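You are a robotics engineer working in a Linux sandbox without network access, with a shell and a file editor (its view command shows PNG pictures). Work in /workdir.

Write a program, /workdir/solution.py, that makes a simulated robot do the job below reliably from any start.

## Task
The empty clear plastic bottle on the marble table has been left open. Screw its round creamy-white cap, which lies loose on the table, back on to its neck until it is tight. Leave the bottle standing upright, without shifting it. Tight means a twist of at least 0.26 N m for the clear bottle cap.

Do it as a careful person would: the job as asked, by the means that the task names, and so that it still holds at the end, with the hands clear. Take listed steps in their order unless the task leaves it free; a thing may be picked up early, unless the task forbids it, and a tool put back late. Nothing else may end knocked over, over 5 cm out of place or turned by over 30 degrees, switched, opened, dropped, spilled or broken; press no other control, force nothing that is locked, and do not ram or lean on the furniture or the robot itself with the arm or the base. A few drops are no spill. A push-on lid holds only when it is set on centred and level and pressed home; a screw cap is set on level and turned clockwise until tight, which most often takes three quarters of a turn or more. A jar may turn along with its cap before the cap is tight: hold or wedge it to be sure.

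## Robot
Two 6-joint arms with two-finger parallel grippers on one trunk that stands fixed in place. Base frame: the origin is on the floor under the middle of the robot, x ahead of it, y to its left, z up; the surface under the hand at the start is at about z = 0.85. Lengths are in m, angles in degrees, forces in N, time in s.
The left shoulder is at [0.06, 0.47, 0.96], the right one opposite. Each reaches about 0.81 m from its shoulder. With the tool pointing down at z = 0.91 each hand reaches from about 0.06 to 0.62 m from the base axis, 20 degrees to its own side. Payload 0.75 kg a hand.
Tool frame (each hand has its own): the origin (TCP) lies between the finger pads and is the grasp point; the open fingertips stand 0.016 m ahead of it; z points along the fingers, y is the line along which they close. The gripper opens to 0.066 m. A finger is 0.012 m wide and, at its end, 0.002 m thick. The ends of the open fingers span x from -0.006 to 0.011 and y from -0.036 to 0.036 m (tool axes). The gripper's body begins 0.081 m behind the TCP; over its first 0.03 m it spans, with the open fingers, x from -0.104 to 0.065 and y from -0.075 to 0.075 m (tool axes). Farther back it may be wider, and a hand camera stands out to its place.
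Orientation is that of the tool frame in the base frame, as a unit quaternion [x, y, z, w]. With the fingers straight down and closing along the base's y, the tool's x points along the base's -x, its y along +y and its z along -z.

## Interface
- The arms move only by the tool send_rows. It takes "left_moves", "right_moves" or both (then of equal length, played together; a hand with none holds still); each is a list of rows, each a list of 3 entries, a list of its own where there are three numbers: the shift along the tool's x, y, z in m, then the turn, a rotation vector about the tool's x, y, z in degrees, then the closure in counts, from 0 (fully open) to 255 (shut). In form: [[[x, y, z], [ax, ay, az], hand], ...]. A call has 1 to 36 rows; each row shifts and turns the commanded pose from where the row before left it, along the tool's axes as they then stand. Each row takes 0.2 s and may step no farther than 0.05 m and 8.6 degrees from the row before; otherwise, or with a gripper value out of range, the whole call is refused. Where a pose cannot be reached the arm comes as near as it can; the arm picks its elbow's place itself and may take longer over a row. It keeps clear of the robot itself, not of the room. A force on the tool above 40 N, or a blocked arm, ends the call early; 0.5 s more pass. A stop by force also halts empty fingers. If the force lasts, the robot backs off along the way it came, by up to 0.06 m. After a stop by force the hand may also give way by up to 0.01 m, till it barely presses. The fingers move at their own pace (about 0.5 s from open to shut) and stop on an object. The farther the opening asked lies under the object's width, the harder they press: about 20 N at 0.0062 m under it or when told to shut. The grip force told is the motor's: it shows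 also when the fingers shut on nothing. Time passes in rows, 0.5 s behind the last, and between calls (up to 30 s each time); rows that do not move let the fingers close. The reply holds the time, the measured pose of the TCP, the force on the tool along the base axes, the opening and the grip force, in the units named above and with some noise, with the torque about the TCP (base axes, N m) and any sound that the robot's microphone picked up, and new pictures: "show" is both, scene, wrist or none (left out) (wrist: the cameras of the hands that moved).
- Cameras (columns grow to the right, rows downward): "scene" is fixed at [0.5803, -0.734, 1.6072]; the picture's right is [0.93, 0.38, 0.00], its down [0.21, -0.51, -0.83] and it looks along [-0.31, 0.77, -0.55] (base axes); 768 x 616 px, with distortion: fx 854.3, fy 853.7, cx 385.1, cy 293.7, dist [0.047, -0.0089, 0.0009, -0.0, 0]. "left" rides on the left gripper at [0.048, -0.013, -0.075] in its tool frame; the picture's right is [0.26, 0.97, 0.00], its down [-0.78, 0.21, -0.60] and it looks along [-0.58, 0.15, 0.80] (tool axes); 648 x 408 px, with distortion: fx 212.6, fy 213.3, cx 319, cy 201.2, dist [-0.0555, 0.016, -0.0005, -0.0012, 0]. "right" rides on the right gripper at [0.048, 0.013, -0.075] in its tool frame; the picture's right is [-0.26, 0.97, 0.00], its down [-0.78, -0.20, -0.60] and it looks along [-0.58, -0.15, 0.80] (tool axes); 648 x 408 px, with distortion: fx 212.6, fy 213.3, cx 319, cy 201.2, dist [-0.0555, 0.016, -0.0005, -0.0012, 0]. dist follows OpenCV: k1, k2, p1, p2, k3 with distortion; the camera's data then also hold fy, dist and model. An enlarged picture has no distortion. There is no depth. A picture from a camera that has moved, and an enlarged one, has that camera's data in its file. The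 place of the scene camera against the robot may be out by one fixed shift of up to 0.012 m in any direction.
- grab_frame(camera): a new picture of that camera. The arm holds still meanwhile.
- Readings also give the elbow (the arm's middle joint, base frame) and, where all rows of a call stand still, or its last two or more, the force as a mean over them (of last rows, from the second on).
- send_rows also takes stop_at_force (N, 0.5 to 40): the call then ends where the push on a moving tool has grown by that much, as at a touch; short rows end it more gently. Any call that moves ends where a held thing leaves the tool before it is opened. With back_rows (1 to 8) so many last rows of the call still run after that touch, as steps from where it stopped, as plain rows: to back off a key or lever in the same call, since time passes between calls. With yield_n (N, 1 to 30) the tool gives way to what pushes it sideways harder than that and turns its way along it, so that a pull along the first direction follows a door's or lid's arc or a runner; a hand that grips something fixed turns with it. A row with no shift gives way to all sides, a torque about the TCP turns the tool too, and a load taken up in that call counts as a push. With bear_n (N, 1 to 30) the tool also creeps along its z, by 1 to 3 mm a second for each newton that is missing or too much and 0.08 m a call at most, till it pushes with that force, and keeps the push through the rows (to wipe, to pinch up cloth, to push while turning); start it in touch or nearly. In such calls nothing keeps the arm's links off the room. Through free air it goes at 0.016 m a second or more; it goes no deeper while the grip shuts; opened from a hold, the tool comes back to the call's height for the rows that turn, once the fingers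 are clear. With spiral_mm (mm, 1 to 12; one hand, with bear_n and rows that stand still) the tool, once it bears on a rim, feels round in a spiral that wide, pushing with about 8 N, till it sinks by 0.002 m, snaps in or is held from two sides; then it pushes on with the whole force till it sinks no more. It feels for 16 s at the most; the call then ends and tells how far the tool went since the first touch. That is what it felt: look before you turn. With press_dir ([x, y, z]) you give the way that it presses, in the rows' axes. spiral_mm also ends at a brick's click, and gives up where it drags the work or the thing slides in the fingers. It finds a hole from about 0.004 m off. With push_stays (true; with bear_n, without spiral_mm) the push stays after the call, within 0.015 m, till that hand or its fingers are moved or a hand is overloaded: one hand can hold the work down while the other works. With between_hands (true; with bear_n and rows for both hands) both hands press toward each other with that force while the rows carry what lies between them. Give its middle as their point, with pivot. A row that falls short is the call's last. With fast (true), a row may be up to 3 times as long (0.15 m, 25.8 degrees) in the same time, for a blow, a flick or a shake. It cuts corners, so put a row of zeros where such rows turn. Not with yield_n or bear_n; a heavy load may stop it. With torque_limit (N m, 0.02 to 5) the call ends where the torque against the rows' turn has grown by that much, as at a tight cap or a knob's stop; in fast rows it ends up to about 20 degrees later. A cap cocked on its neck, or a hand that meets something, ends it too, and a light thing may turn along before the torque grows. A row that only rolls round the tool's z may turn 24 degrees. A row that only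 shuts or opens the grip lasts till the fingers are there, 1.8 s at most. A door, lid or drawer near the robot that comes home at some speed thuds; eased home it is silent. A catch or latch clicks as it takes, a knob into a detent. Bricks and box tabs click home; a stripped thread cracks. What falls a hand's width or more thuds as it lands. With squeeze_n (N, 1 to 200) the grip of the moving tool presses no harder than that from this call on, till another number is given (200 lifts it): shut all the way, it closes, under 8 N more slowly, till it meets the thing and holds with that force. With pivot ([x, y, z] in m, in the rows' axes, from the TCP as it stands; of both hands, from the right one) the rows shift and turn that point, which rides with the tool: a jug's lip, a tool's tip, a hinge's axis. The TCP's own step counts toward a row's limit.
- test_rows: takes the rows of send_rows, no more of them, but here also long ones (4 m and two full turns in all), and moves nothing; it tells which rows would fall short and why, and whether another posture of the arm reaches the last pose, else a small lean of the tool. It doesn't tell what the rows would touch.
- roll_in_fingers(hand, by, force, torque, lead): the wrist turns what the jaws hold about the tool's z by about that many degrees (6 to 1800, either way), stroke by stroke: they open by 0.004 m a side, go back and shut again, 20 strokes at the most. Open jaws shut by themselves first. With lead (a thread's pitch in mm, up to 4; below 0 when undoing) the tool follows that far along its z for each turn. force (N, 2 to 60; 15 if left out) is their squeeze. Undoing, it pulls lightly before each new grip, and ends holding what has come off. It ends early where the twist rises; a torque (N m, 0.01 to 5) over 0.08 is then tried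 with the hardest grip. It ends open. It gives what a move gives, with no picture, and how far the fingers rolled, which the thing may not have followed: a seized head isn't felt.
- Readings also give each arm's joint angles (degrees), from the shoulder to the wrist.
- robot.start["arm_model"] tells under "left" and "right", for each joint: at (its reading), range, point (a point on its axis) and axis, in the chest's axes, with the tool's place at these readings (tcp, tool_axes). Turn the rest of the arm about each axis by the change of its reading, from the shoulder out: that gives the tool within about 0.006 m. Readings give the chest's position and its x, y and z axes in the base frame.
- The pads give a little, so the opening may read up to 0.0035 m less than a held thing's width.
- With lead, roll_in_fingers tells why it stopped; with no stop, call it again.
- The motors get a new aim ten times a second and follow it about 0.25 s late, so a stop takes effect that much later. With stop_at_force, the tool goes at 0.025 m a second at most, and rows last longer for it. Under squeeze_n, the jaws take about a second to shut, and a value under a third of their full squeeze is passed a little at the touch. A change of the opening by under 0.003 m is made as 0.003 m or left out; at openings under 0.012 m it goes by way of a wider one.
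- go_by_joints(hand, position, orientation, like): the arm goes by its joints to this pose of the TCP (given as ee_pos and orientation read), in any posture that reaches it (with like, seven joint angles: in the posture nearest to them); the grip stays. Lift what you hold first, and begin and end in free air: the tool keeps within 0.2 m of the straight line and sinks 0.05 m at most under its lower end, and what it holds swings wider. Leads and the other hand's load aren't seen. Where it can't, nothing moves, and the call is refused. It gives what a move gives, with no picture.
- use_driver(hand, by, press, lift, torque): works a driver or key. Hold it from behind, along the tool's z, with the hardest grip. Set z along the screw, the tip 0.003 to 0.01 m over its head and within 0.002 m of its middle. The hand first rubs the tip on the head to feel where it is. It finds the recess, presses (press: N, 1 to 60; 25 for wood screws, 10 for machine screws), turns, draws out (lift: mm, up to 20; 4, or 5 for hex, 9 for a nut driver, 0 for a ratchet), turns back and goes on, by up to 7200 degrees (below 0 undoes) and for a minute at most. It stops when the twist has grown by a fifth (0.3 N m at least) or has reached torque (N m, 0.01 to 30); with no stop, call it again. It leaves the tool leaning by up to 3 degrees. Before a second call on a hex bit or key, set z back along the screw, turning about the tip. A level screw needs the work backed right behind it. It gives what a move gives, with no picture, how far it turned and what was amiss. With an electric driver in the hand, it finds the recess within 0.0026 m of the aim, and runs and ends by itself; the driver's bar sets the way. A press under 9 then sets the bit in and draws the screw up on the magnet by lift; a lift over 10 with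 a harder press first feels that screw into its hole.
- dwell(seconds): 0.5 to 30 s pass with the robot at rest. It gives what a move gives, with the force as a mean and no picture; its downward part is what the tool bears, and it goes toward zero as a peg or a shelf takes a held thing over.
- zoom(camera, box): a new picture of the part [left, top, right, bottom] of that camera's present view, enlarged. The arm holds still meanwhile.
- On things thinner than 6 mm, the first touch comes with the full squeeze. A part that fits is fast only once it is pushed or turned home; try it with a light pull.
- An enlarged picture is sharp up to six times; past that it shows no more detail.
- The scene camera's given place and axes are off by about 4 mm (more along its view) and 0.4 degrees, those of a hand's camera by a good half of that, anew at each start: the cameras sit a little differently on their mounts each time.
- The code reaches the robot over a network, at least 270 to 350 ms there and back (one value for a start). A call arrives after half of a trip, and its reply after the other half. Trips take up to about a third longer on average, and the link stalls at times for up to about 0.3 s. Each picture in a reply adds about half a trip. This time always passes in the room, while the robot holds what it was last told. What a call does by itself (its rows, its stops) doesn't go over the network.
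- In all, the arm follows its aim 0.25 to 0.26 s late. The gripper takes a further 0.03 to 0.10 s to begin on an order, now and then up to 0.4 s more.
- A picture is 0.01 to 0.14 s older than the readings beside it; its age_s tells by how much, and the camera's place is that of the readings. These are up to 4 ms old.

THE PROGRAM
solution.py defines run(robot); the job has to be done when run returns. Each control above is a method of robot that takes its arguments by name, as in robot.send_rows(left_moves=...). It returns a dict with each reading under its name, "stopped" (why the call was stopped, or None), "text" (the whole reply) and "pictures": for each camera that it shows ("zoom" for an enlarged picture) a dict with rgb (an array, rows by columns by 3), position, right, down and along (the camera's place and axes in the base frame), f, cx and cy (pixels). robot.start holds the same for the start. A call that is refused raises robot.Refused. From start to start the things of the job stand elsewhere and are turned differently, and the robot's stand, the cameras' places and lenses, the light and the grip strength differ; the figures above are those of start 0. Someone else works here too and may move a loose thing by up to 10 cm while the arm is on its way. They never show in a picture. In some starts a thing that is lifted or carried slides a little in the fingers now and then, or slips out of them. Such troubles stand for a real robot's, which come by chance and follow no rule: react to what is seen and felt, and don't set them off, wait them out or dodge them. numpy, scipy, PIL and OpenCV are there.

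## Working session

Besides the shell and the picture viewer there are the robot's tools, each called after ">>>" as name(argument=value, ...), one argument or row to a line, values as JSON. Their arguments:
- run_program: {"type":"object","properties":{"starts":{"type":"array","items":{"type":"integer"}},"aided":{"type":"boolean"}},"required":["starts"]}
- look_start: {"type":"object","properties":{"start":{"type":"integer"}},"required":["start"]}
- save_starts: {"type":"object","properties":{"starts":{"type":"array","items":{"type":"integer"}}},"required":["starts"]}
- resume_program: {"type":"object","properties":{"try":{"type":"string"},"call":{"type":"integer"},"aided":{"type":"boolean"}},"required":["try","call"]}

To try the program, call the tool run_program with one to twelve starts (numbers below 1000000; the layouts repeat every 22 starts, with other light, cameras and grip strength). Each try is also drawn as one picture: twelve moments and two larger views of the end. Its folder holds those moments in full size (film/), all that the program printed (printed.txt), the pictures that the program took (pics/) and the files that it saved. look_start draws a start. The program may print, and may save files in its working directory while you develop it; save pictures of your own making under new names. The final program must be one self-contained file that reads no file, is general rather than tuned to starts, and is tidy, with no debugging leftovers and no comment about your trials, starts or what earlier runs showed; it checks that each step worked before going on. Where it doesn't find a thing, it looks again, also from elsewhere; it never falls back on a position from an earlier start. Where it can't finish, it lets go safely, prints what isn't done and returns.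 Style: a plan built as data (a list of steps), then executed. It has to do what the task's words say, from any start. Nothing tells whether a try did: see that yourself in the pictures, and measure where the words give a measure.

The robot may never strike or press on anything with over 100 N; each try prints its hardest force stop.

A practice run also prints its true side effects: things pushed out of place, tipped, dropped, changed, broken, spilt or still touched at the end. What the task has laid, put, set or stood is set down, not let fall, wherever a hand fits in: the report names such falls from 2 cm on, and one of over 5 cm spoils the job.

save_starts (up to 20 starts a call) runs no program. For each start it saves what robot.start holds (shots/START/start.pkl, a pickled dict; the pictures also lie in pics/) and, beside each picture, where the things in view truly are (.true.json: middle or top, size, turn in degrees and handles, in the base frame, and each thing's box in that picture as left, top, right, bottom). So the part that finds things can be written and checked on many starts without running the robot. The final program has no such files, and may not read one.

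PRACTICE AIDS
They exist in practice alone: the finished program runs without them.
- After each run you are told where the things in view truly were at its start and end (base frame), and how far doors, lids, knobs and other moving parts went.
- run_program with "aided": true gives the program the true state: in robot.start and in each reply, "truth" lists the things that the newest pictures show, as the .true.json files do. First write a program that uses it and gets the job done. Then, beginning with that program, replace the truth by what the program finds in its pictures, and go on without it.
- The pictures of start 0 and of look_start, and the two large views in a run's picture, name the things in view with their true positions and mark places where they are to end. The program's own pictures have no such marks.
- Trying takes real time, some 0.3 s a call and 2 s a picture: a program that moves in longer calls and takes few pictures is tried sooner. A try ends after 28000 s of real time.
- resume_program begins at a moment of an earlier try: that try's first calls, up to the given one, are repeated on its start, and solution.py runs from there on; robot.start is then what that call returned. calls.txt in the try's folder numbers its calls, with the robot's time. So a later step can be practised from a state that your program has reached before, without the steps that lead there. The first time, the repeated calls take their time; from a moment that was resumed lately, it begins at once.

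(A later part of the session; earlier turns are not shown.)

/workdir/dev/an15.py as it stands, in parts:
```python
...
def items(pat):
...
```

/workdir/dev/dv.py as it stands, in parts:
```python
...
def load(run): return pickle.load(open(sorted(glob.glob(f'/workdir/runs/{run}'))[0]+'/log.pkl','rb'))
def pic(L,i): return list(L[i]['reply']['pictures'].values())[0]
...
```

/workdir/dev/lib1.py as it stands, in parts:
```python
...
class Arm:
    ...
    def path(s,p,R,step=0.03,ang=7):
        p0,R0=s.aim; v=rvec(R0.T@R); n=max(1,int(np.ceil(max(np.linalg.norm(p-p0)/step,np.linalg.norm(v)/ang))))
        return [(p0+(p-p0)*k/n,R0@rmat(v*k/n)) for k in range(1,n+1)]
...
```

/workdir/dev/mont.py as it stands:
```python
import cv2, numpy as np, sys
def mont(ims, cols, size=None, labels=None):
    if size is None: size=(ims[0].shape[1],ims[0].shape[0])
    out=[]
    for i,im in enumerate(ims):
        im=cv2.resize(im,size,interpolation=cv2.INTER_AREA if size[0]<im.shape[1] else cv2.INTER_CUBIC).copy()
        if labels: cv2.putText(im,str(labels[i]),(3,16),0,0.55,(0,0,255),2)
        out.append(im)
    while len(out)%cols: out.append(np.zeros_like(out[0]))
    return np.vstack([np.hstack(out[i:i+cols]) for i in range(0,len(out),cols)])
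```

>>> run_program(
  starts=[187,188,189,190,191,192,193,194,195,196,197,198],
)

```text
start 187: the program ran to its end; ended at 307 s after 229 calls; force stops 0; side effects: none; picture: runs/091_start187/film.png
truly, at the start (base frame, m): clear bottle middle [0.354, -0.112, 0.906], turned -106.0 degrees; clear bottle cap middle [0.47, -0.04, 0.858], turned -90.0 degrees; short stirring stick middle [0.55, -0.419, 0.896], turned -3.0 degrees; mint-stained paper cup middle [0.545, -0.416, 0.892], turned -90.0 degrees; scale tare button middle [0.544, 0.015, 0.869], slid to -0.0 (shut 0.0, open 0.002); steel plate middle [0.583, -0.253, 0.864], turned -90.0 degrees; steel plate middle [0.583, -0.252, 0.86], turned -90.0 degrees; purple-stained paper cup middle [0.643, -0.383, 0.892], turned -90.0 degrees; clean paper cup middle [0.55, 0.25, 0.892], turned -80.0 degrees; scale middle [0.63, 0.07, 0.859], turned -90.0 degrees; orange-stained paper cup middle [0.637, -0.456, 0.892], turned -90.0 degrees; marbled stirring stick middle [0.691, -0.424, 0.906], turned 157.0 degrees; pink-smeared stirring stick middle [0.726, -0.35, 0.913], turned 161.0 degrees; clean paper cup middle [0.54, 0.345, 0.892], turned -125.0 degrees; cream-stained stirring stick middle [0.659, -0.515, 0.903], turned 179.0 degrees; pink-stained paper cup middle [0.703, -0.424, 0.892], turned -90.0 degrees
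truly, at the end (base frame, m): clear bottle middle [0.271, -0.095, 0.906], turned -104.0 degrees; clear bottle cap middle [0.271, -0.095, 0.957], turned 23.0 degrees; clean paper cup middle [0.54, 0.345, 0.892], turned -125.0 degrees; clean paper cup middle [0.55, 0.25, 0.892], turned -80.0 degrees; short stirring stick middle [0.55, -0.419, 0.896], turned -3.0 degrees; mint-stained paper cup middle [0.545, -0.416, 0.892], turned -90.0 degrees; clean paper cup middle [0.55, 0.44, 0.892], turned -40.0 degrees; steel plate middle [0.583, -0.253, 0.864], turned -90.0 degrees; steel plate middle [0.583, -0.252, 0.86], turned -90.0 degrees
truly, parts that move: scale tare button slides from 0 (shut) to 2 (open) mm: -0 at the start, -0 to -0 on the way, -0 at the end
Could not measure the neck: the bottle is not where it was.
The cap is tight on the upright bottle.

start 188: the program ran to its end; ended at 279 s after 205 calls; force stops 0; side effects: none; picture: runs/091_start188/film.png
truly, at the start (base frame, m): clear bottle middle [0.287, 0.007, 0.906], turned -57.0 degrees; clear bottle cap middle [0.47, 0.06, 0.858], turned -90.0 degrees; scale tare button middle [0.544, 0.115, 0.869], slid to -0.0 (shut 0.0, open 0.002); steel plate middle [0.583, -0.153, 0.864], turned -90.0 degrees; short stirring stick middle [0.55, -0.319, 0.896], turned -3.0 degrees; mint-stained paper cup middle [0.544, -0.316, 0.892], turned -90.0 degrees; steel plate middle [0.583, -0.152, 0.86], turned -90.0 degrees; clean paper cup middle [0.55, 0.35, 0.892], turned -80.0 degrees; scale middle [0.63, 0.17, 0.859], turned -90.0 degrees
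truly, at the end (base frame, m): clear bottle middle [0.294, 0.009, 0.906], turned -60.0 degrees; clear bottle cap middle [0.294, 0.009, 0.957], turned -32.0 degrees; mint-stained paper cup middle [0.544, -0.316, 0.892], turned -90.0 degrees; clean paper cup middle [0.55, 0.35, 0.892], turned -80.0 degrees; clean paper cup middle [0.54, 0.445, 0.892], turned -125.0 degrees; scale tare button middle [0.544, 0.115, 0.869], slid to -0.0 (shut 0.0, open 0.002); steel plate middle [0.583, -0.153, 0.864], turned -90.0 degrees; steel plate middle [0.583, -0.152, 0.86], turned -90.0 degrees
truly, parts that move: scale tare button slides from 0 (shut) to 2 (open) mm: -0 at the start, -0 to -0 on the way, -0 at the end
The cap is tight on the upright bottle.

start 189: the program ran to its end; ended at 314 s after 222 calls; force stops 0; side effects: none; picture: runs/091_start189/film.png
truly, at the start (base frame, m): clear bottle middle [0.336, 0.031, 0.906], turned -7.0 degrees; clear bottle cap middle [0.52, 0.01, 0.858], turned -90.0 degrees; clean paper cup middle [0.6, 0.3, 0.892], turned -80.0 degrees; scale tare button middle [0.594, 0.065, 0.869], slid to -0.0 (shut 0.0, open 0.002); steel plate middle [0.633, -0.203, 0.864], turned -90.0 degrees; steel plate middle [0.633, -0.202, 0.86], turned -90.0 degrees; clean paper cup middle [0.59, 0.395, 0.892], turned -125.0 degrees; mint-stained paper cup middle [0.594, -0.366, 0.892], turned -90.0 degrees; short stirring stick middle [0.6, -0.369, 0.896], turned -3.0 degrees; scale middle [0.68, 0.12, 0.859], turned -90.0 degrees
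truly, at the end (base frame, m): clear bottle middle [0.335, 0.036, 0.906], turned -7.0 degrees; clear bottle cap middle [0.335, 0.036, 0.957], turned -9.0 degrees; clean paper cup middle [0.6, 0.3, 0.892], turned -80.0 degrees; clean paper cup middle [0.59, 0.395, 0.892], turned -125.0 degrees; short stirring stick middle [0.6, -0.369, 0.896], turned -3.0 degrees; mint-stained paper cup middle [0.594, -0.366, 0.892], turned -90.0 degrees
truly, parts that move: scale tare button slides from 0 (shut) to 2 (open) mm: -0 at the start, -0 to -0 on the way, -0 at the end
The cap is tight on the upright bottle.

start 190: the program ran to its end; ended at 294 s after 214 calls; force stops 0; side effects: none; picture: runs/091_start190/film.png
truly, at the start (base frame, m): clear bottle middle [0.326, -0.063, 0.906], turned 173.0 degrees; clear bottle cap middle [0.52, 0.01, 0.858], turned -90.0 degrees; scale tare button middle [0.594, 0.065, 0.869], slid to -0.0 (shut 0.0, open 0.002); steel plate middle [0.633, -0.203, 0.864], turned -90.0 degrees; steel plate middle [0.633, -0.202, 0.86], turned -90.0 degrees; short stirring stick middle [0.6, -0.369, 0.896], turned -3.0 degrees; mint-stained paper cup middle [0.595, -0.366, 0.892], turned -90.0 degrees; clean paper cup middle [0.6, 0.3, 0.892], turned -80.0 degrees
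truly, at the end (base frame, m): clear bottle middle [0.328, -0.065, 0.906], turned 173.0 degrees; clear bottle cap middle [0.328, -0.065, 0.957], turned 14.0 degrees; clean paper cup middle [0.6, 0.3, 0.892], turned -80.0 degrees; short stirring stick middle [0.6, -0.369, 0.896], turned -3.0 degrees; mint-stained paper cup middle [0.595, -0.366, 0.892], turned -90.0 degrees; clean paper cup middle [0.59, 0.395, 0.892], turned -125.0 degrees
truly, parts that move: scale tare button slides from 0 (shut) to 2 (open) mm: -0 at the start, -0 to -0 on the way, -0 at the end
The cap is tight on the upright bottle.

start 191: the program ran to its end; ended at 272 s after 203 calls; force stops 0; side effects: none; picture: runs/091_start191/film.png
truly, at the start (base frame, m): clear bottle middle [0.306, -0.032, 0.906], turned 92.0 degrees; clear bottle cap middle [0.47, 0.01, 0.858], turned -90.0 degrees; scale tare button middle [0.544, 0.065, 0.869], slid to -0.0 (shut 0.0, open 0.002); clean paper cup middle [0.55, 0.3, 0.892], turned -80.0 degrees; steel plate middle [0.583, -0.203, 0.864], turned -90.0 degrees; steel plate middle [0.583, -0.202, 0.86], turned -90.0 degrees; scale middle [0.63, 0.12, 0.859], turned -90.0 degrees; mint-stained paper cup middle [0.545, -0.366, 0.892], turned -90.0 degrees; clean paper cup middle [0.54, 0.395, 0.892], turned -125.0 degrees
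truly, at the end (base frame, m): clear bottle middle [0.307, -0.032, 0.906], turned 92.0 degrees; clear bottle cap middle [0.307, -0.032, 0.957], turned 14.0 degrees; clean paper cup middle [0.55, 0.3, 0.892], turned -80.0 degrees; clean paper cup middle [0.54, 0.395, 0.892], turned -125.0 degrees; mint-stained paper cup middle [0.545, -0.366, 0.892], turned -90.0 degrees; clean paper cup middle [0.55, 0.49, 0.892], turned -40.0 degrees; steel plate middle [0.583, -0.203, 0.864], turned -90.0 degrees; scale tare button middle [0.544, 0.065, 0.869], slid to -0.0 (shut 0.0, open 0.002); steel plate middle [0.583, -0.202, 0.86], turned -90.0 degrees
truly, parts that move: scale tare button slides from 0 (shut) to 2 (open) mm: -0 at the start, -0 to -0 on the way, -0 at the end
The cap is tight on the upright bottle.

start 192: the program ran to its end; ended at 292 s after 218 calls; force stops 0; side effects: none; picture: runs/091_start192/film.png
truly, at the start (base frame, m): clear bottle middle [0.402, -0.127, 0.906], turned 113.0 degrees; clear bottle cap middle [0.47, 0.01, 0.858], turned -90.0 degrees; scale tare button middle [0.544, 0.065, 0.869], slid to -0.0 (shut 0.0, open 0.002); steel plate middle [0.583, -0.203, 0.864], turned -90.0 degrees; short stirring stick middle [0.55, -0.369, 0.896], turned -3.0 degrees; mint-stained paper cup middle [0.545, -0.366, 0.892], turned -90.0 degrees; steel plate middle [0.583, -0.202, 0.86], turned -90.0 degrees; scale middle [0.63, 0.12, 0.859], turned -90.0 degrees; purple-stained paper cup middle [0.643, -0.333, 0.892], turned -90.0 degrees
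truly, at the end (base frame, m): clear bottle middle [0.357, -0.172, 0.906], turned 112.0 degrees; clear bottle cap middle [0.357, -0.172, 0.957], turned -16.0 degrees; clean paper cup middle [0.55, 0.3, 0.892], turned -80.0 degrees; clean paper cup middle [0.54, 0.395, 0.892], turned -125.0 degrees; short stirring stick middle [0.55, -0.369, 0.896], turned -3.0 degrees; mint-stained paper cup middle [0.545, -0.366, 0.892], turned -90.0 degrees; clean paper cup middle [0.55, 0.49, 0.892], turned -40.0 degrees; steel plate middle [0.583, -0.203, 0.864], turned -90.0 degrees; scale tare button middle [0.544, 0.065, 0.869], slid to -0.0 (shut 0.0, open 0.002); steel plate middle [0.583, -0.202, 0.86], turned -90.0 degrees
truly, parts that move: scale tare button slides from 0 (shut) to 2 (open) mm: -0 at the start, -0 to -0 on the way, -0 at the end
Could not find the bottle: the bottle is not where it was.
The cap is tight on the upright bottle.

start 193: the program ran to its end; ended at 275 s after 221 calls; force stops 0; side effects: none; picture: runs/091_start193/film.png
truly, at the start (base frame, m): clear bottle middle [0.338, -0.158, 0.906], turned 126.0 degrees; short stirring stick middle [0.6, -0.419, 0.896], turned -3.0 degrees; mint-stained paper cup middle [0.594, -0.416, 0.892], turned -90.0 degrees; clear bottle cap middle [0.52, -0.04, 0.858], turned -90.0 degrees; purple-stained paper cup middle [0.693, -0.383, 0.892], turned -90.0 degrees; orange-stained paper cup middle [0.687, -0.456, 0.892], turned -90.0 degrees; steel plate middle [0.633, -0.253, 0.864], turned -90.0 degrees; steel plate middle [0.633, -0.252, 0.86], turned -90.0 degrees; cream-stained stirring stick middle [0.709, -0.515, 0.903], turned 179.0 degrees; marbled stirring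 stick middle [0.741, -0.424, 0.906], turned 157.0 degrees; scale tare button middle [0.594, 0.015, 0.869], slid to -0.0 (shut 0.0, open 0.002); cream-stained paper cup middle [0.721, -0.52, 0.892], turned -90.0 degrees; pink-stained paper cup middle [0.753, -0.424, 0.892], turned -90.0 degrees; pink-smeared stirring stick middle [0.776, -0.351, 0.913], turned 161.0 degrees; yellow-stained stirring stick middle [0.775, -0.521, 0.929], turned -83.0 degrees; mint-stained stirring stick middle [0.795, -0.379, 0.91], turned -60.0 degrees
truly, at the end (base frame, m): clear bottle middle [0.341, -0.162, 0.906], turned 127.0 degrees; clear bottle cap middle [0.341, -0.162, 0.957], turned 9.0 degrees; clean paper cup middle [0.59, 0.345, 0.892], turned -125.0 degrees; clean paper cup middle [0.6, 0.25, 0.892], turned -80.0 degrees; clean paper cup middle [0.6, 0.44, 0.892], turned -40.0 degrees
truly, parts that move: scale tare button slides from 0 (shut) to 2 (open) mm: -0 at the start, -0 to -0 on the way, -0 at the end
The cap is tight on the upright bottle.

start 194: the program ran to its end; ended at 306 s after 220 calls; force stops 0; side effects: none; picture: runs/091_start194/film.png
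truly, at the start (base frame, m): clear bottle middle [0.402, -0.084, 0.906], turned 37.0 degrees; clear bottle cap middle [0.47, 0.06, 0.858], turned -90.0 degrees; scale tare button middle [0.544, 0.115, 0.869], slid to -0.0 (shut 0.0, open 0.002); short stirring stick middle [0.55, -0.319, 0.896], turned -3.0 degrees; mint-stained paper cup middle [0.545, -0.316, 0.892], turned -90.0 degrees; steel plate middle [0.583, -0.153, 0.864], turned -90.0 degrees; steel plate middle [0.583, -0.152, 0.86], turned -90.0 degrees; clean paper cup middle [0.55, 0.35, 0.892], turned -80.0 degrees; scale middle [0.63, 0.17, 0.859], turned -90.0 degrees; purple-stained paper cup middle [0.643, -0.283, 0.892], turned -90.0 degrees; orange-stained paper cup middle [0.637, -0.356, 0.892], turned -90.0 degrees
truly, at the end (base frame, m): clear bottle middle [0.403, -0.086, 0.906], turned 37.0 degrees; clear bottle cap middle [0.403, -0.086, 0.957], turned 12.0 degrees; clean paper cup middle [0.55, 0.35, 0.892], turned -80.0 degrees; clean paper cup middle [0.54, 0.445, 0.892], turned -125.0 degrees; short stirring stick middle [0.55, -0.319, 0.896], turned -3.0 degrees; mint-stained paper cup middle [0.545, -0.316, 0.892], turned -90.0 degrees; scale tare button middle [0.544, 0.115, 0.869], slid to -0.0 (shut 0.0, open 0.002)
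truly, parts that move: scale tare button slides from 0 (shut) to 2 (open) mm: -0 at the start, -0 to -0 on the way, -0 at the end
The cap is tight on the upright bottle.

start 195: the program ran to its end; ended at 106 s after 90 calls; force stops 0; side effects: none; picture: runs/091_start195/film.png
truly, at the start (base frame, m): clear bottle middle [0.302, 0.01, 0.906], turned 41.0 degrees; clear bottle cap middle [0.47, 0.01, 0.858], turned -90.0 degrees; scale tare button middle [0.544, 0.065, 0.869], slid to -0.0 (shut 0.0, open 0.002); steel plate middle [0.583, -0.203, 0.864], turned -90.0 degrees; steel plate middle [0.583, -0.202, 0.86], turned -90.0 degrees; clean paper cup middle [0.55, 0.3, 0.892], turned -80.0 degrees; scale middle [0.63, 0.12, 0.859], turned -90.0 degrees; mint-stained paper cup middle [0.544, -0.366, 0.892], turned -90.0 degrees; short stirring stick middle [0.55, -0.369, 0.896], turned -3.0 degrees
truly, at the end (base frame, m): clear bottle middle [0.364, -0.01, 0.906], turned 39.0 degrees; clean paper cup middle [0.55, 0.3, 0.892], turned -80.0 degrees; short stirring stick middle [0.55, -0.369, 0.896], turned -3.0 degrees; mint-stained paper cup middle [0.544, -0.366, 0.892], turned -90.0 degrees; clean paper cup middle [0.54, 0.395, 0.892], turned -125.0 degrees; clear bottle cap middle [0.47, 0.01, 0.858], turned -90.0 degrees; steel plate middle [0.583, -0.203, 0.864], turned -90.0 degrees; clean paper cup middle [0.55, 0.49, 0.892], turned -40.0 degrees; steel plate middle [0.583, -0.202, 0.86], turned -90.0 degrees
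truly, parts that move: scale tare button slides from 0 (shut) to 2 (open) mm: -0 at the start, -0 to -0 on the way, -0 at the end
Could not find the bottle: the bottle is not where it was.
Could not look the bottle over: the bottle is not where it was.
Could not find the bottle: the bottle is not where it was.
Could not find the bottle: the bottle is not where it was.
Could not find the bottle: the bottle is not where it was.
Could not find the bottle: the bottle is not where it was.
Not done: find the bottle, find the cap, choose the hands, look the bottle over, measure the neck, line up the holding hand, pick up the cap, carry the cap to the bottle, hold the bottle, set the cap on the neck, see that the cap sits level, screw the cap tight, let go, check the result, withdraw the hands.

start 196: the program ran to its end; ended at 386 s after 263 calls; force stops 0; side effects: none; picture: runs/091_start196/film.png
truly, at the start (base frame, m): clear bottle middle [0.395, 0.004, 0.906], turned 99.0 degrees; clear bottle cap middle [0.47, 0.11, 0.858], turned -90.0 degrees; scale tare button middle [0.544, 0.165, 0.869], slid to -0.0 (shut 0.0, open 0.002); steel plate middle [0.583, -0.103, 0.864], turned -90.0 degrees; steel plate middle [0.583, -0.102, 0.86], turned -90.0 degrees; clean paper cup middle [0.55, 0.4, 0.892], turned -80.0 degrees; scale middle [0.63, 0.22, 0.859], turned -90.0 degrees; short stirring stick middle [0.55, -0.269, 0.896], turned -3.0 degrees; mint-stained paper cup middle [0.544, -0.266, 0.892], turned -90.0 degrees; clean paper cup middle [0.54, 0.495, 0.892], turned -125.0 degrees; purple-stained paper cup middle [0.643, -0.233, 0.892], turned -90.0 degrees
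truly, at the end (base frame, m): clear bottle middle [0.403, 0.005, 0.906], turned 99.0 degrees; clear bottle cap middle [0.403, 0.005, 0.957], turned -32.0 degrees; short stirring stick middle [0.55, -0.269, 0.896], turned -3.0 degrees; mint-stained paper cup middle [0.544, -0.266, 0.892], turned -90.0 degrees; clean paper cup middle [0.55, 0.4, 0.892], turned -80.0 degrees; scale tare button middle [0.544, 0.165, 0.869], slid to -0.0 (shut 0.0, open 0.002); clean paper cup middle [0.54, 0.495, 0.892], turned -125.0 degrees
truly, parts that move: scale tare button slides from 0 (shut) to 2 (open) mm: -0 at the start, -0 to -0 on the way, -0 at the end
The cap is tight on the upright bottle.

start 197: the program ran to its end; ended at 292 s after 214 calls; force stops 0; side effects: none; picture: runs/091_start197/film.png
truly, at the start (base frame, m): clear bottle middle [0.412, -0.172, 0.906], turned 129.0 degrees; clear bottle cap middle [0.52, -0.04, 0.858], turned -90.0 degrees; scale tare button middle [0.594, 0.015, 0.869], slid to -0.0 (shut 0.0, open 0.002); clean paper cup middle [0.6, 0.25, 0.892], turned -80.0 degrees; steel plate middle [0.633, -0.253, 0.864], turned -90.0 degrees; steel plate middle [0.633, -0.252, 0.86], turned -90.0 degrees; short stirring stick middle [0.6, -0.419, 0.896], turned -3.0 degrees; mint-stained paper cup middle [0.595, -0.416, 0.892], turned -90.0 degrees; scale middle [0.68, 0.07, 0.859], turned -90.0 degrees
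truly, at the end (base frame, m): clear bottle middle [0.414, -0.171, 0.906], turned 129.0 degrees; clear bottle cap middle [0.414, -0.171, 0.957], turned -14.0 degrees; clean paper cup middle [0.59, 0.345, 0.892], turned -125.0 degrees; clean paper cup middle [0.6, 0.25, 0.892], turned -80.0 degrees; short stirring stick middle [0.6, -0.419, 0.896], turned -3.0 degrees; mint-stained paper cup middle [0.595, -0.416, 0.892], turned -90.0 degrees
truly, parts that move: scale tare button slides from 0 (shut) to 2 (open) mm: -0 at the start, -0 to -0 on the way, -0 at the end
The cap is tight on the upright bottle.

start 198: the program ran to its end; ended at 301 s after 211 calls; force stops 0; side effects: none; picture: runs/091_start198/film.png
truly, at the start (base frame, m): clear bottle middle [0.27, 0.092, 0.906], turned -170.0 degrees; clear bottle cap middle [0.47, 0.06, 0.858], turned -90.0 degrees; scale tare button middle [0.544, 0.115, 0.869], slid to -0.0 (shut 0.0, open 0.002); clean paper cup middle [0.55, 0.35, 0.892], turned -80.0 degrees; steel plate middle [0.583, -0.153, 0.864], turned -90.0 degrees; steel plate middle [0.583, -0.152, 0.86], turned -90.0 degrees; scale middle [0.63, 0.17, 0.859], turned -90.0 degrees; clean paper cup middle [0.54, 0.445, 0.892], turned -125.0 degrees; mint-stained paper cup middle [0.544, -0.316, 0.892], turned -90.0 degrees
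truly, at the end (base frame, m): clear bottle middle [0.271, 0.096, 0.906], turned -170.0 degrees; clear bottle cap middle [0.271, 0.095, 0.957], turned -14.0 degrees; short stirring stick middle [0.55, -0.319, 0.896], turned -3.0 degrees; mint-stained paper cup middle [0.544, -0.316, 0.892], turned -90.0 degrees; clean paper cup middle [0.55, 0.35, 0.892], turned -80.0 degrees; clean paper cup middle [0.54, 0.445, 0.892], turned -125.0 degrees; scale tare button middle [0.544, 0.115, 0.869], slid to -0.0 (shut 0.0, open 0.002); steel plate middle [0.583, -0.153, 0.864], turned -90.0 degrees; steel plate middle [0.583, -0.152, 0.86], turned -90.0 degrees
truly, parts that move: scale tare button slides from 0 (shut) to 2 (open) mm: -0 at the start, -0 to -0 on the way, -0 at the end
The cap is tight on the upright bottle.
```

```bash
cd /workdir && grep -v -e settle -e travel -e KEEP -e '] T ' runs/091_start195/log.txt | sed -E 's/ +/ /g' | cut -c1-190 | head -75
```

```text
[0] == clear the view 0.0
[2] == find the bottle 4.6
[4] search bottle scene [0.36 0. 0.85] [(0.45, 1), (0.44, 0), (0.43, 1), (0.43, 1), (0.17, 0), (0.15, 0)]
[5] fit bottle scene 0.55 [0.3003 0.0204 0.8454] [0.2 0.1] 
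[9] search bottle left [0.3036 0.0245 0.85 ] [(0.51, 3), (0.5, 4), (0.31, 5)]
[10] fit bottle left 0.64 [0.317 0.0205 0.8476] [-1.9 -2.4] 
[13] fit bottle view 0.3 [0.3274 0.0226 0.8625] [ 2.2 -3.8] 
[13] FAILED the bottle is not where it was
[13] == clear the view 13.5
[16] == find the bottle 20.7
[18] search bottle scene [0.3099 0.0116 0.85 ] [(0.43, 1), (0.42, 1), (0.42, 1), (0.33, 0), (0.15, 1), (0.14, 0)]
[19] fit bottle scene 0.48 [0.3616 0.0005 0.8452] [0.1 0.1] 
[23] search bottle left [0.3646 0.0049 0.85 ] [(0.5, 0), (0.24, 9), (0.21, 4)]
[24] fit bottle left 0.6 [ 0.3709 -0.0074 0.8476] [ 0.1 -0.2] 
[27] fit bottle view 0.63 [ 0.3715 -0.0082 0.8474] [-0.1 -0.1] 
[31] search bottle scene [0.3646 0.0049 0.85 ] [(0.42, 0), (0.41, 1), (0.38, 1), (0.14, 1), (0.14, 0), (0.14, 0)]
[32] fit bottle scene 0.48 [0.3614 0.0002 0.8448] [0.1 0.1] 
[33] scene shift [ 0.0065 -0.0133 0. ]
[33] == find the cap 35.4
[35] search cap scene [0.36 0. 0.85] [(0.6, 1), (0.35, 179), (0.23, 0), (0.23, 0), (0.22, 1), (0.22, 179)]
[36] fit cap scene 0.7 [0.474 0.0068 0.8452] [-0.8 0.1] 
[37] == choose the hands 35.4
[37] hands 64.40221836386307 right [0.4762 0.0111 0.85 ] [0. 0. 1.]
[37] == look the bottle over 35.4
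[40] search bottle right [ 0.3712 -0.0084 0.8474] [(0.24, 4), (0.1, 4), (0.09, 7)]
[41] fit bottle right 0.23 [ 0.4237 -0.0123 0.849 ] [-1.6 -4.7] 
[41] FAILED the bottle is not where it was
[41] == clear the view 47.2
[43] == find the bottle 53.2
[45] search bottle scene [ 0.3712 -0.0084 0.85 ] [(0.43, 1), (0.42, 1), (0.38, 1), (0.15, 1), (0.12, 0), (0.11, 1)]
[46] fit bottle scene 0.48 [ 0.3677 -0.0135 0.8445] [0.1 0. ] 
[50] search bottle right [ 0.3711 -0.0084 0.85 ] [(0.21, 5), (0.08, 3), (0.07, 3)]
[51] fit bottle right 0.23 [ 0.4248 -0.006 0.8455] [-0.6 -8. ] 
[51] FAILED the bottle is not where it was
[51] == clear the view 58.5
[53] == find the bottle 64.5
[55] search bottle scene [ 0.3711 -0.0084 0.85 ] [(0.43, 1), (0.42, 1), (0.38, 1), (0.15, 0), (0.14, 1), (0.11, 0)]
[56] fit bottle scene 0.47 [ 0.3678 -0.0132 0.8447] [0.2 0. ] 
[60] search bottle right [ 0.3711 -0.0083 0.85 ] [(0.26, 4), (0.2, 4), (0.19, 10)]
[61] fit bottle right 0.21 [ 0.4365 -0.0007 0.8199] [-0.4 -6.6] 
[62] fit bottle right 0.1 [ 0.3633 -0.007 0.8437] [3. 2.5] 
[63] fit bottle right 0.27 [ 0.3537 -0.0118 0.8381] [ -5.9 -10.5] 
[63] FAILED the bottle is not where it was
[63] == clear the view 69.8
[65] == find the bottle 77.3
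[67] search bottle scene [ 0.3711 -0.0083 0.85 ] [(0.43, 0), (0.42, 1), (0.39, 1), (0.15, 1), (0.15, 1), (0.14, 1)]
[68] fit bottle scene 0.47 [ 0.3678 -0.0134 0.8446] [0.1 0. ] 
[72] search bottle right [ 0.3712 -0.0083 0.85 ] [(0.26, 3), (0.21, 4), (0.18, 10)]
[73] fit bottle right 0.24 [ 0.423 -0.0096 0.8502] [-0.9 -6.2] 
[74] fit bottle right 0.34 [ 0.3635 -0.0038 0.838 ] [2.5 1.5] 
[77] fit bottle view 0.18 [ 0.3699 -0.0029 0.8378] [1.2 1.3] 
[77] FAILED the bottle is not where it was
[77] == clear the view 87.0
[80] == find the bottle 94.2
[82] search bottle scene [0.373 0.0017 0.85 ] [(0.43, 1), (0.43, 1), (0.42, 0), (0.15, 1), (0.14, 0), (0.11, 1)]
[83] fit bottle scene 0.47 [ 0.3681 -0.0129 0.8451] [0. 0.] 
[87] search bottle right [ 0.3712 -0.0084 0.85 ] [(0.24, 7), (0.09, 6), (0.08, 2)]
[88] fit bottle right 0.22 [ 0.4334 -0.0057 0.8513] [-4.5 -7.4] 
[88] FAILED the bottle is not where it was
```

```bash
cd /workdir && python - <<'P'
import sys; sys.path.insert(0,'dev')
from dv import *
L=pickle.load(open('runs/091_start195/log.pkl','rb'))
ims=[];lab=[]
for c in (22,23,24,39,40,41,74,77):
    im=cv2.imdecode(pic(L,c)['jpg'],1)[...,::-1]; im=cv2.resize(np.ascontiguousarray(im),(480,302)); ims.append(im); lab.append(str(c))
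cv2.imwrite('view/a.png',mont(ims,4,None,lab))
for c in (22,39): 
    s=L[c]['state']; 
    for side in('left','right'): print(c,side,s[side+'_ee_pos'],s[side+'_orientation'],s[side+'_joint angles'])
P
```

```text
22 left [0.3485, 0.0328, 1.0506] [0.474, 0.878, -0.007, 0.064] [57.7, 31.3, 0.0, 46.5, -2.9, 95.4, 0.4]
22 right [0.2408, -0.2819, 1.1209] [-0.392, 0.92, 0.0, -0.001] [46.1, -17.4, 0.0, 96.6, 0.0, 101.0, -0.1]
39 left [0.2329, 0.2857, 1.1343] [0.391, 0.92, 0.022, 0.015] [49.2, -18.8, 0.0, 95.2, -3.1, 103.2, 2.4]
39 right [0.3558, -0.0336, 1.053] [-0.467, 0.882, 0.028, 0.059] [56.0, 31.9, 0.0, 45.1, -0.3, 95.6, 0.0]
```

View /workdir/view/a.png

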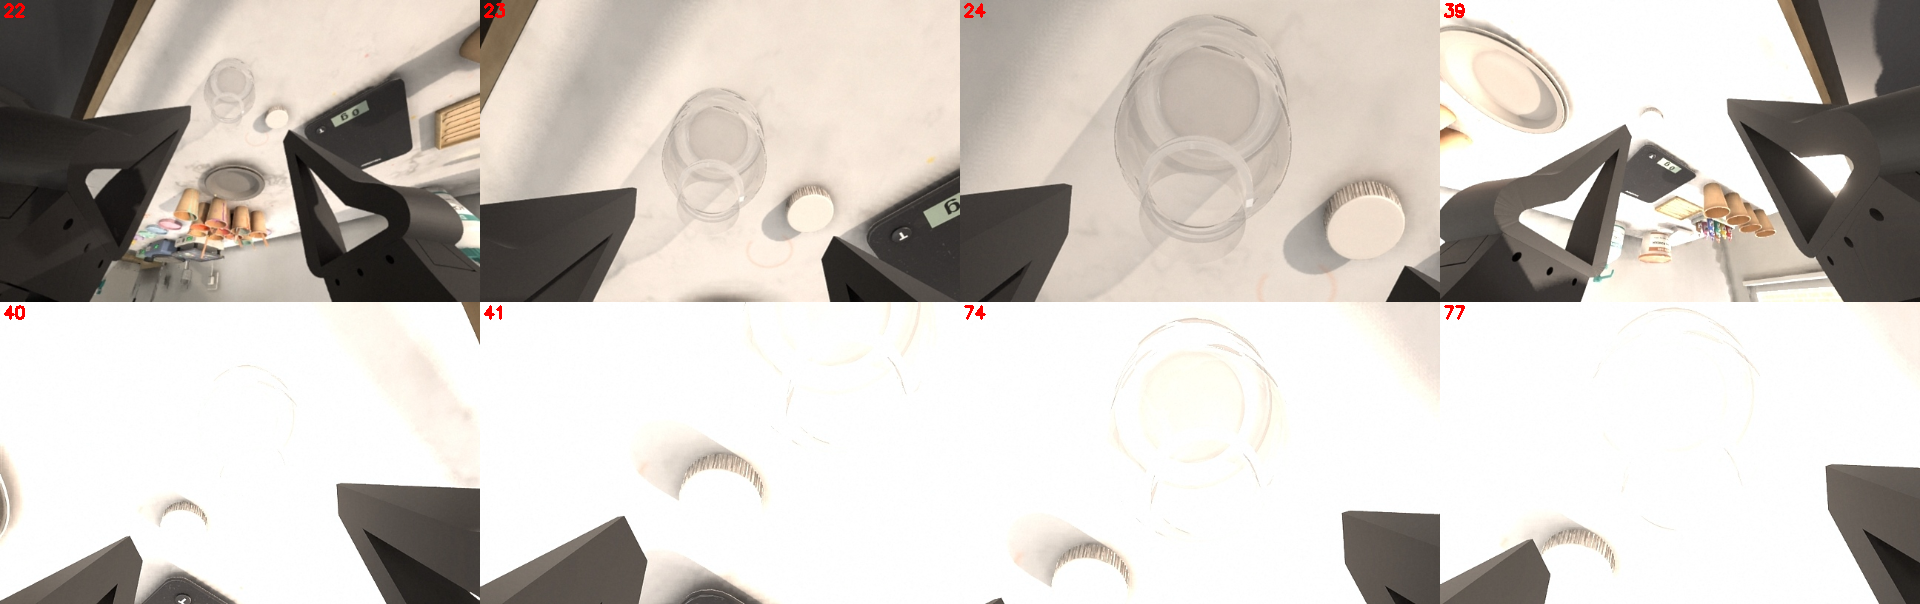

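```bash
cd /workdir && python - <<'P'
import sys; sys.path.insert(0,'dev')
from dv import *
L=pickle.load(open('runs/091_start195/log.pkl','rb'))
for c,e in enumerate(L):
    ps=e['reply'].get('pictures') or {}
    if ps and e['kw'].get('camera')!='scene':
        d=list(ps.values())[0]; im=cv2.imdecode(d['jpg'],1)[...,::-1]
        print(c,e['name'][:4],e['kw'].get('camera'),e['kw'].get('box',''),round(e['state']['time_s'],1),'mean',im.mean().round(),'sat',(im.min(2)>251).mean().round(2),'p50',np.median(im.reshape(-1,3),0), 'p5',np.percentile(im,5))
print([k for k in d if k!='jpg'])
P
python - <<'P'
import sys,os; sys.path.insert(0,'/workdir/dev')
from dv import *
os.chdir('/workdir')
out=[]
for d in sorted(glob.glob('runs/09[01]*')+glob.glob('runs/086*')+glob.glob('runs/077*')+glob.glob('runs/06[45]*')):
    try: L=pickle.load(open(d+'/log.pkl','rb')); F=pickle.load(open(d+'/fits.pkl','rb'))
    except Exception: continue
    r={}
    for i,name,u,_ in F:
        cam=L[i]['kw'].get('camera')
        if name.startswith('bottle') and cam!='scene' and len(r.get(cam,[]))<4:
            im=cv2.imdecode(pic(L,i)['jpg'],1); r.setdefault(cam,[]).append(((im.min(2)>251).mean(),float(name.split()[1]),np.median(im)))
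    for cam,v in r.items(): out.append((np.mean(v,0).round(2).tolist(),d[5:],cam))
out.sort(key=lambda o:(-o[0][0],-o[0][2])); print(len(out)); [print(o) for o in out[:12]]; print(np.percentile([o[0][2] for o in out],[0,10,25,50,75,90]))
P
```

```text
8 grab left  10.0 mean 122.0 sat 0.0 p50 [74. 86. 95.] p5 22.0
9 zoom left [163, 10, 474, 206] 10.0 mean 148.0 sat 0.0 p50 [173. 183. 195.] p5 30.0
10 zoom left [228, 59, 417, 178] 10.0 mean 189.0 sat 0.0 p50 [197. 210. 222.] p5 65.0
12 grab left  13.5 mean 137.0 sat 0.01 p50 [ 93. 108. 119.] p5 28.0
13 zoom left [203, 48, 427, 188] 13.5 mean 192.0 sat 0.0 p50 [202. 214. 227.] p5 54.0
22 grab left  26.1 mean 125.0 sat 0.0 p50 [105. 120. 132.] p5 25.0
23 zoom left [159, 24, 468, 218] 26.1 mean 186.0 sat 0.0 p50 [208. 221. 235.] p5 50.0
24 zoom left [216, 72, 402, 189] 26.1 mean 188.0 sat 0.0 p50 [192. 204. 217.] p5 65.0
26 grab left  29.5 mean 129.0 sat 0.0 p50 [114. 128. 137.] p5 27.0
27 zoom left [202, 53, 425, 193] 29.5 mean 194.0 sat 0.0 p50 [199. 212. 225.] p5 67.0
39 grab right  47.2 mean 168.0 sat 0.32 p50 [180. 196. 213.] p5 50.0
40 zoom right [170, 20, 475, 212] 47.2 mean 226.0 sat 0.71 p50 [254. 254. 255.] p5 72.0
41 zoom right [200, 91, 373, 200] 47.2 mean 241.0 sat 0.82 p50 [254. 255. 255.] p5 94.0
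49 grab right  58.5 mean 171.0 sat 0.33 p50 [185. 202. 219.] p5 52.0
50 zoom right [170, 22, 479, 217] 58.5 mean 224.0 sat 0.71 p50 [254. 254. 255.] p5 72.0
51 zoom right [204, 95, 375, 202] 58.5 mean 240.0 sat 0.83 p50 [254. 255. 255.] p5 93.0
59 grab right  69.8 mean 167.0 sat 0.31 p50 [175. 191. 208.] p5 49.0
60 zoom right [168, 19, 476, 213] 69.8 mean 223.0 sat 0.67 p50 [254. 254. 254.] p5 67.0
61 zoom right [197, 88, 375, 200] 69.8 mean 243.0 sat 0.88 p50 [255. 255. 255.] p5 109.0
62 zoom right [234, 50, 422, 168] 69.8 mean 246.0 sat 0.9 p50 [255. 255. 255.] p5 116.0
63 zoom right [230, 22, 432, 150] 69.8 mean 247.0 sat 0.78 p50 [254. 255. 255.] p5 225.0
71 grab right  82.8 mean 167.0 sat 0.31 p50 [176. 192. 209.] p5 49.0
72 zoom right [168, 21, 477, 215] 82.8 mean 222.0 sat 0.66 p50 [254. 254. 254.] p5 66.0
73 zoom right [199, 91, 376, 202] 82.8 mean 240.0 sat 0.83 p50 [255. 255. 255.] p5 93.0
74 zoom right [236, 52, 423, 170] 82.8 mean 242.0 sat 0.75 p50 [254. 255. 255.] p5 95.0
76 grab right  87.0 mean 169.0 sat 0.37 p50 [181. 198. 217.] p5 46.0
77 zoom right [210, 61, 428, 197] 87.0 mean 236.0 sat 0.83 p50 [254. 255. 255.] p5 90.0
86 grab right  99.6 mean 173.0 sat 0.36 p50 [192. 209. 226.] p5 52.0
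87 zoom right [162, 26, 478, 225] 99.6 mean 220.0 sat 0.69 p50 [254. 254. 254.] p5 68.0
88 zoom right [192, 103, 373, 217] 99.6 mean 233.0 sat 0.82 p50 [254. 255. 255.] p5 88.0
['position', 'right', 'down', 'along', 'f', 'cx', 'cy', 'age_s']
78
([0.86, 0.19, 255.0], '091_start195', 'right')
([0.17, 0.48, 231.0], '086_start167', 'left')
([0.11, 0.76, 239.0], '065_start149', 'right')
([0.09, 0.64, 227.5], '065_start151', 'left')
([0.05, 0.52, 221.0], '091_start198', 'left')
([0.02, 0.58, 229.5], '091_start196', 'left')
([0.01, 0.8, 231.75], '086_start168', 'right')
([0.01, 0.68, 224.0], '091_start190', 'right')
([0.01, 0.6, 212.75], '077_start155', 'right')
([0.0, 0.6, 229.75], '064_start142', 'left')
([0.0, 0.71, 226.75], '091_start187', 'right')
([0.0, 0.72, 219.25], '086_start175', 'right')
[142.5   167.175 180.625 197.375 210.75  224.825]
```

```bash
cd /workdir && cat src/p4.py; python - <<'P'
import sys,os; sys.path.insert(0,'/workdir/dev')
from dv import *
for d,cam in (('runs/086_start167','left'),('runs/065_start149','right')):
    L=pickle.load(open(d+'/log.pkl','rb')); o=[]
    for c,e in enumerate(L):
        if e['name']=='grab_frame' and e['kw']['camera']==cam:
            im=cv2.imdecode(pic(L,c)['jpg'],1).mean(2); o.append(f'{c}:{im.mean():.0f}/{np.percentile(im,95):.0f}')
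    print(d,' '.join(o))
P
```

```text
# ---------------------------------------------------------------- planning

HUB = np.array([0.0, 0.0, 0.012])              # the point of the tool that goes on the cap's axis to roll it,
PINCH = np.array([0.003, 0.0, 0.008])          # the one that goes there to carry it or to swing it round,
FINGERTIP = np.array([0.004, 0.0, 0.016])      # and the one that goes on its top to draw it along
CARRY_LEANS = range(0, 31, 3)                  # a hand that leans more hardly sees the neck
TABLE_LEANS = range(0, 49, 12)                 # a hand that leans more has its camera near the table
MEETING = np.array([0.26, 0.0, TABLE + 0.28])  # where one hand passes the cap to the other


def grasp_pose(point, tool_point, heading, lean, floor):
    """The pose with a point of the tool on a point, raised as far as keeps the fingertips over a floor."""
    axes = hand_axes(heading, lean)
    position = point - axes @ tool_point
    lowest = min(position[2] + axes[2] @ [x, 0, 0.016] for x in (-0.001, 0.011))
    return position + max(floor - lowest, 0) * UP, axes


def pinch_pose(cap, heading, lean):
    return grasp_pose(cap.at(CAP_MIDDLE), PINCH, heading, lean, floor=cap.ground()[2] + 0.006)


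def screw_point(lean):
    return PINCH if lean else HUB


def screw_pose(foot, heading, lean):
    return grasp_pose(foot, screw_point(lean), heading, lean, floor=foot[2] + 0.0035)


def drag_pose(cap, bottle, grasp):
    """The pose with the fingertips on the cap's top, on the side away from the bottle."""
    axes = hand_axes(grasp.heading, grasp.lean, grasp.roll)
    return cap.ground() + CAP_HEIGHT * UP + 0.007 * unit((cap.foot - bottle) * FLAT) - axes @ FINGERTIP, axes


def hold_pose(arm, bottle, standoff=0.0, height=HOLD_HEIGHT):
    """The pose of a level hand that is so far short of the bottle's axis."""
    heading = arm.heading(bottle)
    return bottle + height * UP - standoff * direction(heading), hand_axes(heading, 88)


def lookout(arm, bottle, lean):
    """Where a carried cap leaves the hand's camera a view of the bottle."""
    return bottle + (MOUTH + 0.03) * UP + (0.025 - 0.001 * lean) * direction(arm.heading(bottle))


def roll_range(arm):
    """The rolls that keep a hand's camera mount away from the other hand's side."""
    return (-165, -5) if arm.side == 'left' else (5, 165)


@dataclass(order=True)
class Grasp:
    cost: float
    heading: float
    lean: float
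    roll: float = 0.0


@dataclass
class Move:
    """A way to bring the cap to a better place or lie: 'drag', 'carry', or 'pass' from hand to hand."""
    cost: float
    kind: str
    arm: Arm
    grasp: Grasp
    result: Fit
    setting: Grasp = None


class Planner:
    """Finds grasps and strokes within the arms' reach that keep clear of the bottle, the clutter and each other."""

    def __init__(self, arms, bottle, clutter):
        self.arms, self.bottle, self.clutter = arms, bottle, clutter
        self.skin = cKDTree(bottle + BOTTLE_SKIN)
        self.strokes = {worker: self.stroke(worker, holder) for worker, holder in (arms, arms[::-1])}

    def stroke(self, worker, holder):
        """Lean, and first and last heading, of a stroke: a roll, or a leaning hand's swing round the neck."""
        position, axes = hold_pose(holder, self.bottle)
        if holder.posture_for(position, holder.level @ axes, margin=4) is None:
            return None
        holding = cKDTree(position + OPEN_HAND @ axes.T)
        seat, heading = self.bottle + CAP_SEAT * UP, worker.heading(self.bottle)
        away = 1 if worker.side == 'left' else -1
        swings = [(lean, *sorted((away * start, away * (start + 50)))) for lean in range(6, 50, 2) for start in (0, 10, 20)]
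        for lean, first, last in [(0, *roll_range(worker)), *swings]:
            poses = [screw_pose(seat, heading - swivel, lean) for swivel in np.linspace(first, last, 9)]
            if all(worker.reaches(at + 0.016 * UP, axes) for at, axes in poses):
                if lean == 0 or min(gap(holding, at + PALM @ axes.T) for at, axes in poses) > 0.012:
                    return lean, heading - first, heading - last
        return None

    def crowding(self, points):
        """A cost for coming near the bottle or low over clutter; infinite for touching the bottle."""
        room = gap(self.skin, points)
        low = points[points[:, 2] < TABLE + 0.07, :2]
        over_clutter = (self.clutter.query(low, distance_upper_bound=0.01)[0] < 0.01).sum()
        return np.inf if room < 0.008 else 2000 * max(0.024 - room, 0) + over_clutter / 2

    def grasp(self, arm, cap, leans):
        """The best grasp of a cap on the table, or None."""
        straight, best = arm.heading(cap.foot), None
        for plain in sorted(Grasp(lean + abs(swivel) / 8, straight + swivel, lean)
                            for swivel, lean in product(range(-160, 161, 10), leans)):
            if best and best.cost <= plain.cost:
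                break
            position, axes = pinch_pose(cap, plain.heading, plain.lean)
            way_in = [position - back * axes[:, 2] for back in (0, 0.03)]
            if all(arm.reaches(at, axes) for at in way_in):
                cost = plain.cost + self.crowding(np.vstack([at + OPEN_HAND @ axes.T for at in way_in]))
                if cost < (best.cost if best else np.inf) and arm.posture_for(position, axes) is not None:
                    best = Grasp(cost, plain.heading, plain.lean)
        return best

    def fetch(self, arm, cap):
        """The best grasp of an upright cap in which a hand can also set it on and screw it down, or None."""
        if cap.upended() or self.strokes[arm] is None:
            return None
        heading = arm.heading(self.bottle)
        leans = [lean for lean in CARRY_LEANS
                 if arm.reaches(*pinch_pose(Fit(lookout(arm, self.bottle, lean), UP), heading, lean))]
        return self.grasp(arm, cap, leans)

    def worker(self, cap):
        """The cost of the job for the hand that does it more easily, and that hand; or (inf, None)."""
        costs = [(grasp.cost + 1.5 * self.strokes[arm][0] + 10 * bool(self.strokes[arm][0]), arm)
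                 for arm in self.arms if (grasp := self.fetch(arm, cap))]
        return min(costs, key=lambda pair: pair[0], default=(np.inf, None))

    def free_places(self, cap):
        """Places on bare table, at some distance from the bottle, with the cost of the job from each."""
        places = np.array([[x, y, TABLE] for x in np.arange(0.2, 0.6, 0.02) for y in np.arange(-0.36, 0.37, 0.02)])
        room = np.minimum(self.clutter.query(places[:, :2])[0], np.linalg.norm(places - self.bottle, axis=1) - 0.06)
        chosen = []
        for place in places[np.argsort(-room)][:(room > 0.05).sum()]:
            if all(length(place - other) > 0.05 for other in chosen):
                chosen.append(place)
        costs = [self.worker(Fit(place, UP))[0] + 30 * length(place - cap.ground()) for place in chosen]
        return [(place, cost) for place, cost in zip(chosen, costs) if cost < np.inf]

    def carries(self, cap):
        """Ways to pinch the cap and set it down upright in a better place; an upended one changes hands for that."""
        places = self.free_places(cap)
        for arm, other in (self.arms, self.arms[::-1]):
            grasps = [grasp for lean in TABLE_LEANS if (grasp := self.grasp(arm, cap, [lean]))]
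            for (place, worth), lean in product(places if grasps else [], TABLE_LEANS):
                setting = self.grasp(other if cap.upended() else arm, Fit(place, UP), [lean])
                for grasp in grasps if setting else []:
                    tilt = lean if cap.upended() else lean - grasp.lean
                    if abs(tilt) < 40:
                        axis = turn(setting.heading * UP) @ turn([0, -tilt, 0]) @ UP
                        cost = grasp.cost + setting.cost / 2 + worth + 2 * abs(tilt)
                        yield Move(cost, 'pass' if cap.upended() else 'carry', arm, grasp, resting(place, axis), setting)

    def drags(self, cap):
        """Ways to draw the cap away from the bottle, with the shut fingertips on its top."""
        away = bearing(cap.foot - self.bottle)
        ends = [resting(cap.ground() + 0.06 * direction(away + swerve), cap.axis) for swerve in range(-90, 91, 15)]
        ends = [(end, min(self.worker(end)[0], 200) - 300 * length(end.foot - self.bottle))
                for end in ends if self.clutter.query(end.foot[:2])[0] > 0.035]
        for arm, swivel, lean, roll in product(self.arms, range(-60, 61, 20), range(0, 41, 5), range(-150, 151, 15)):
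            grasp = Grasp(lean + abs(roll) / 20, arm.heading(cap.foot) + swivel, lean, roll)
            position, axes = drag_pose(cap, self.bottle, grasp)
            body = position + SHUT_HAND @ axes.T
            if (arm.reaches(position + 0.02 * UP, axes) and body[:len(PALM), 2].min() > TABLE + 0.025
                    and self.crowding(body) < np.inf and arm.posture_for(position, axes, margin=25) is not None):
                for end, worth in ends:
                    way = end.foot - cap.foot
                    if arm.reaches(position + way, axes):
                        cost = 60 + grasp.cost + max(self.crowding(body + k * way) for k in (0, 0.5, 1)) + worth
                        yield Move(cost, 'drag', arm, grasp, end)

    def move(self, cap):
        """The best move of a cap that cannot be fetched as it lies, or None."""
        moves = list(self.carries(cap))
        if length(cap.ground() - self.bottle) < 0.11:
            moves += self.drags(cap)
        return min((move for move in moves if move.cost < np.inf), key=lambda move: move.cost, default=None)

    def views(self, arm, fingers, other_hand):
        """Poses of a hand, far apart, that show the bottle and, against the bare table, the other hand's fingers."""
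        obstacle, towards, views = cKDTree(other_hand), (fingers.mean(0) - self.bottle) * FLAT, []
        for share, height, roll in product((0, 0.3, 0.6), (0.17, 0.2), range(-165, 166, 15)):
            pose = position, axes = arm.pointing_at(self.bottle + height * UP + share * towards, roll=roll)
            if gap(obstacle, position + OPEN_HAND @ axes.T) > 0.025:
                eye = position + axes @ arm.camera.window.eye
                behind = eye + (fingers - eye) * (eye[2] - TABLE) / (eye[2] - fingers[:, 2:])
                contrast = np.clip(self.clutter.query(behind[:, :2])[0] / 0.02, 0.4, 1)
                seen = np.mean(contrast * arm.camera.would_see(fingers, *pose))
                seen += np.mean(arm.camera.would_see(self.bottle + BOTTLE_SKIN, *pose))
                views.append((seen - 3 * height, eye, pose))
        eyes = []
        for _ in views[:4]:
            _, eye, pose = max(views, key=lambda v: v[0] + 10 * min([0.07] + [length(v[1] - eye) for eye in eyes]))
            DBG('view', round(_, 2), eye - self.bottle)  #DBG
            eyes.append(eye)
            yield pose


runs/086_start167 8:116/226 12:111/214 35:119/233 39:114/218
runs/065_start149 26:121/231 30:143/255 33:132/239 36:101/230 40:113/255 42:119/235 44:128/251 47:132/255 49:129/254 52:109/230 54:115/242 60:120/235 62:124/241 65:116/251 67:107/232 73:140/248 78:144/249 81:162/255 90:134/248 95:120/227 97:122/229 102:121/245 104:110/224 112:111/236 114:117/247 121:111/236 123:121/254 126:114/244 128:120/254 131:105/225 133:117/249 138:126/255 155:109/226 177:105/219 195:146/254
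```

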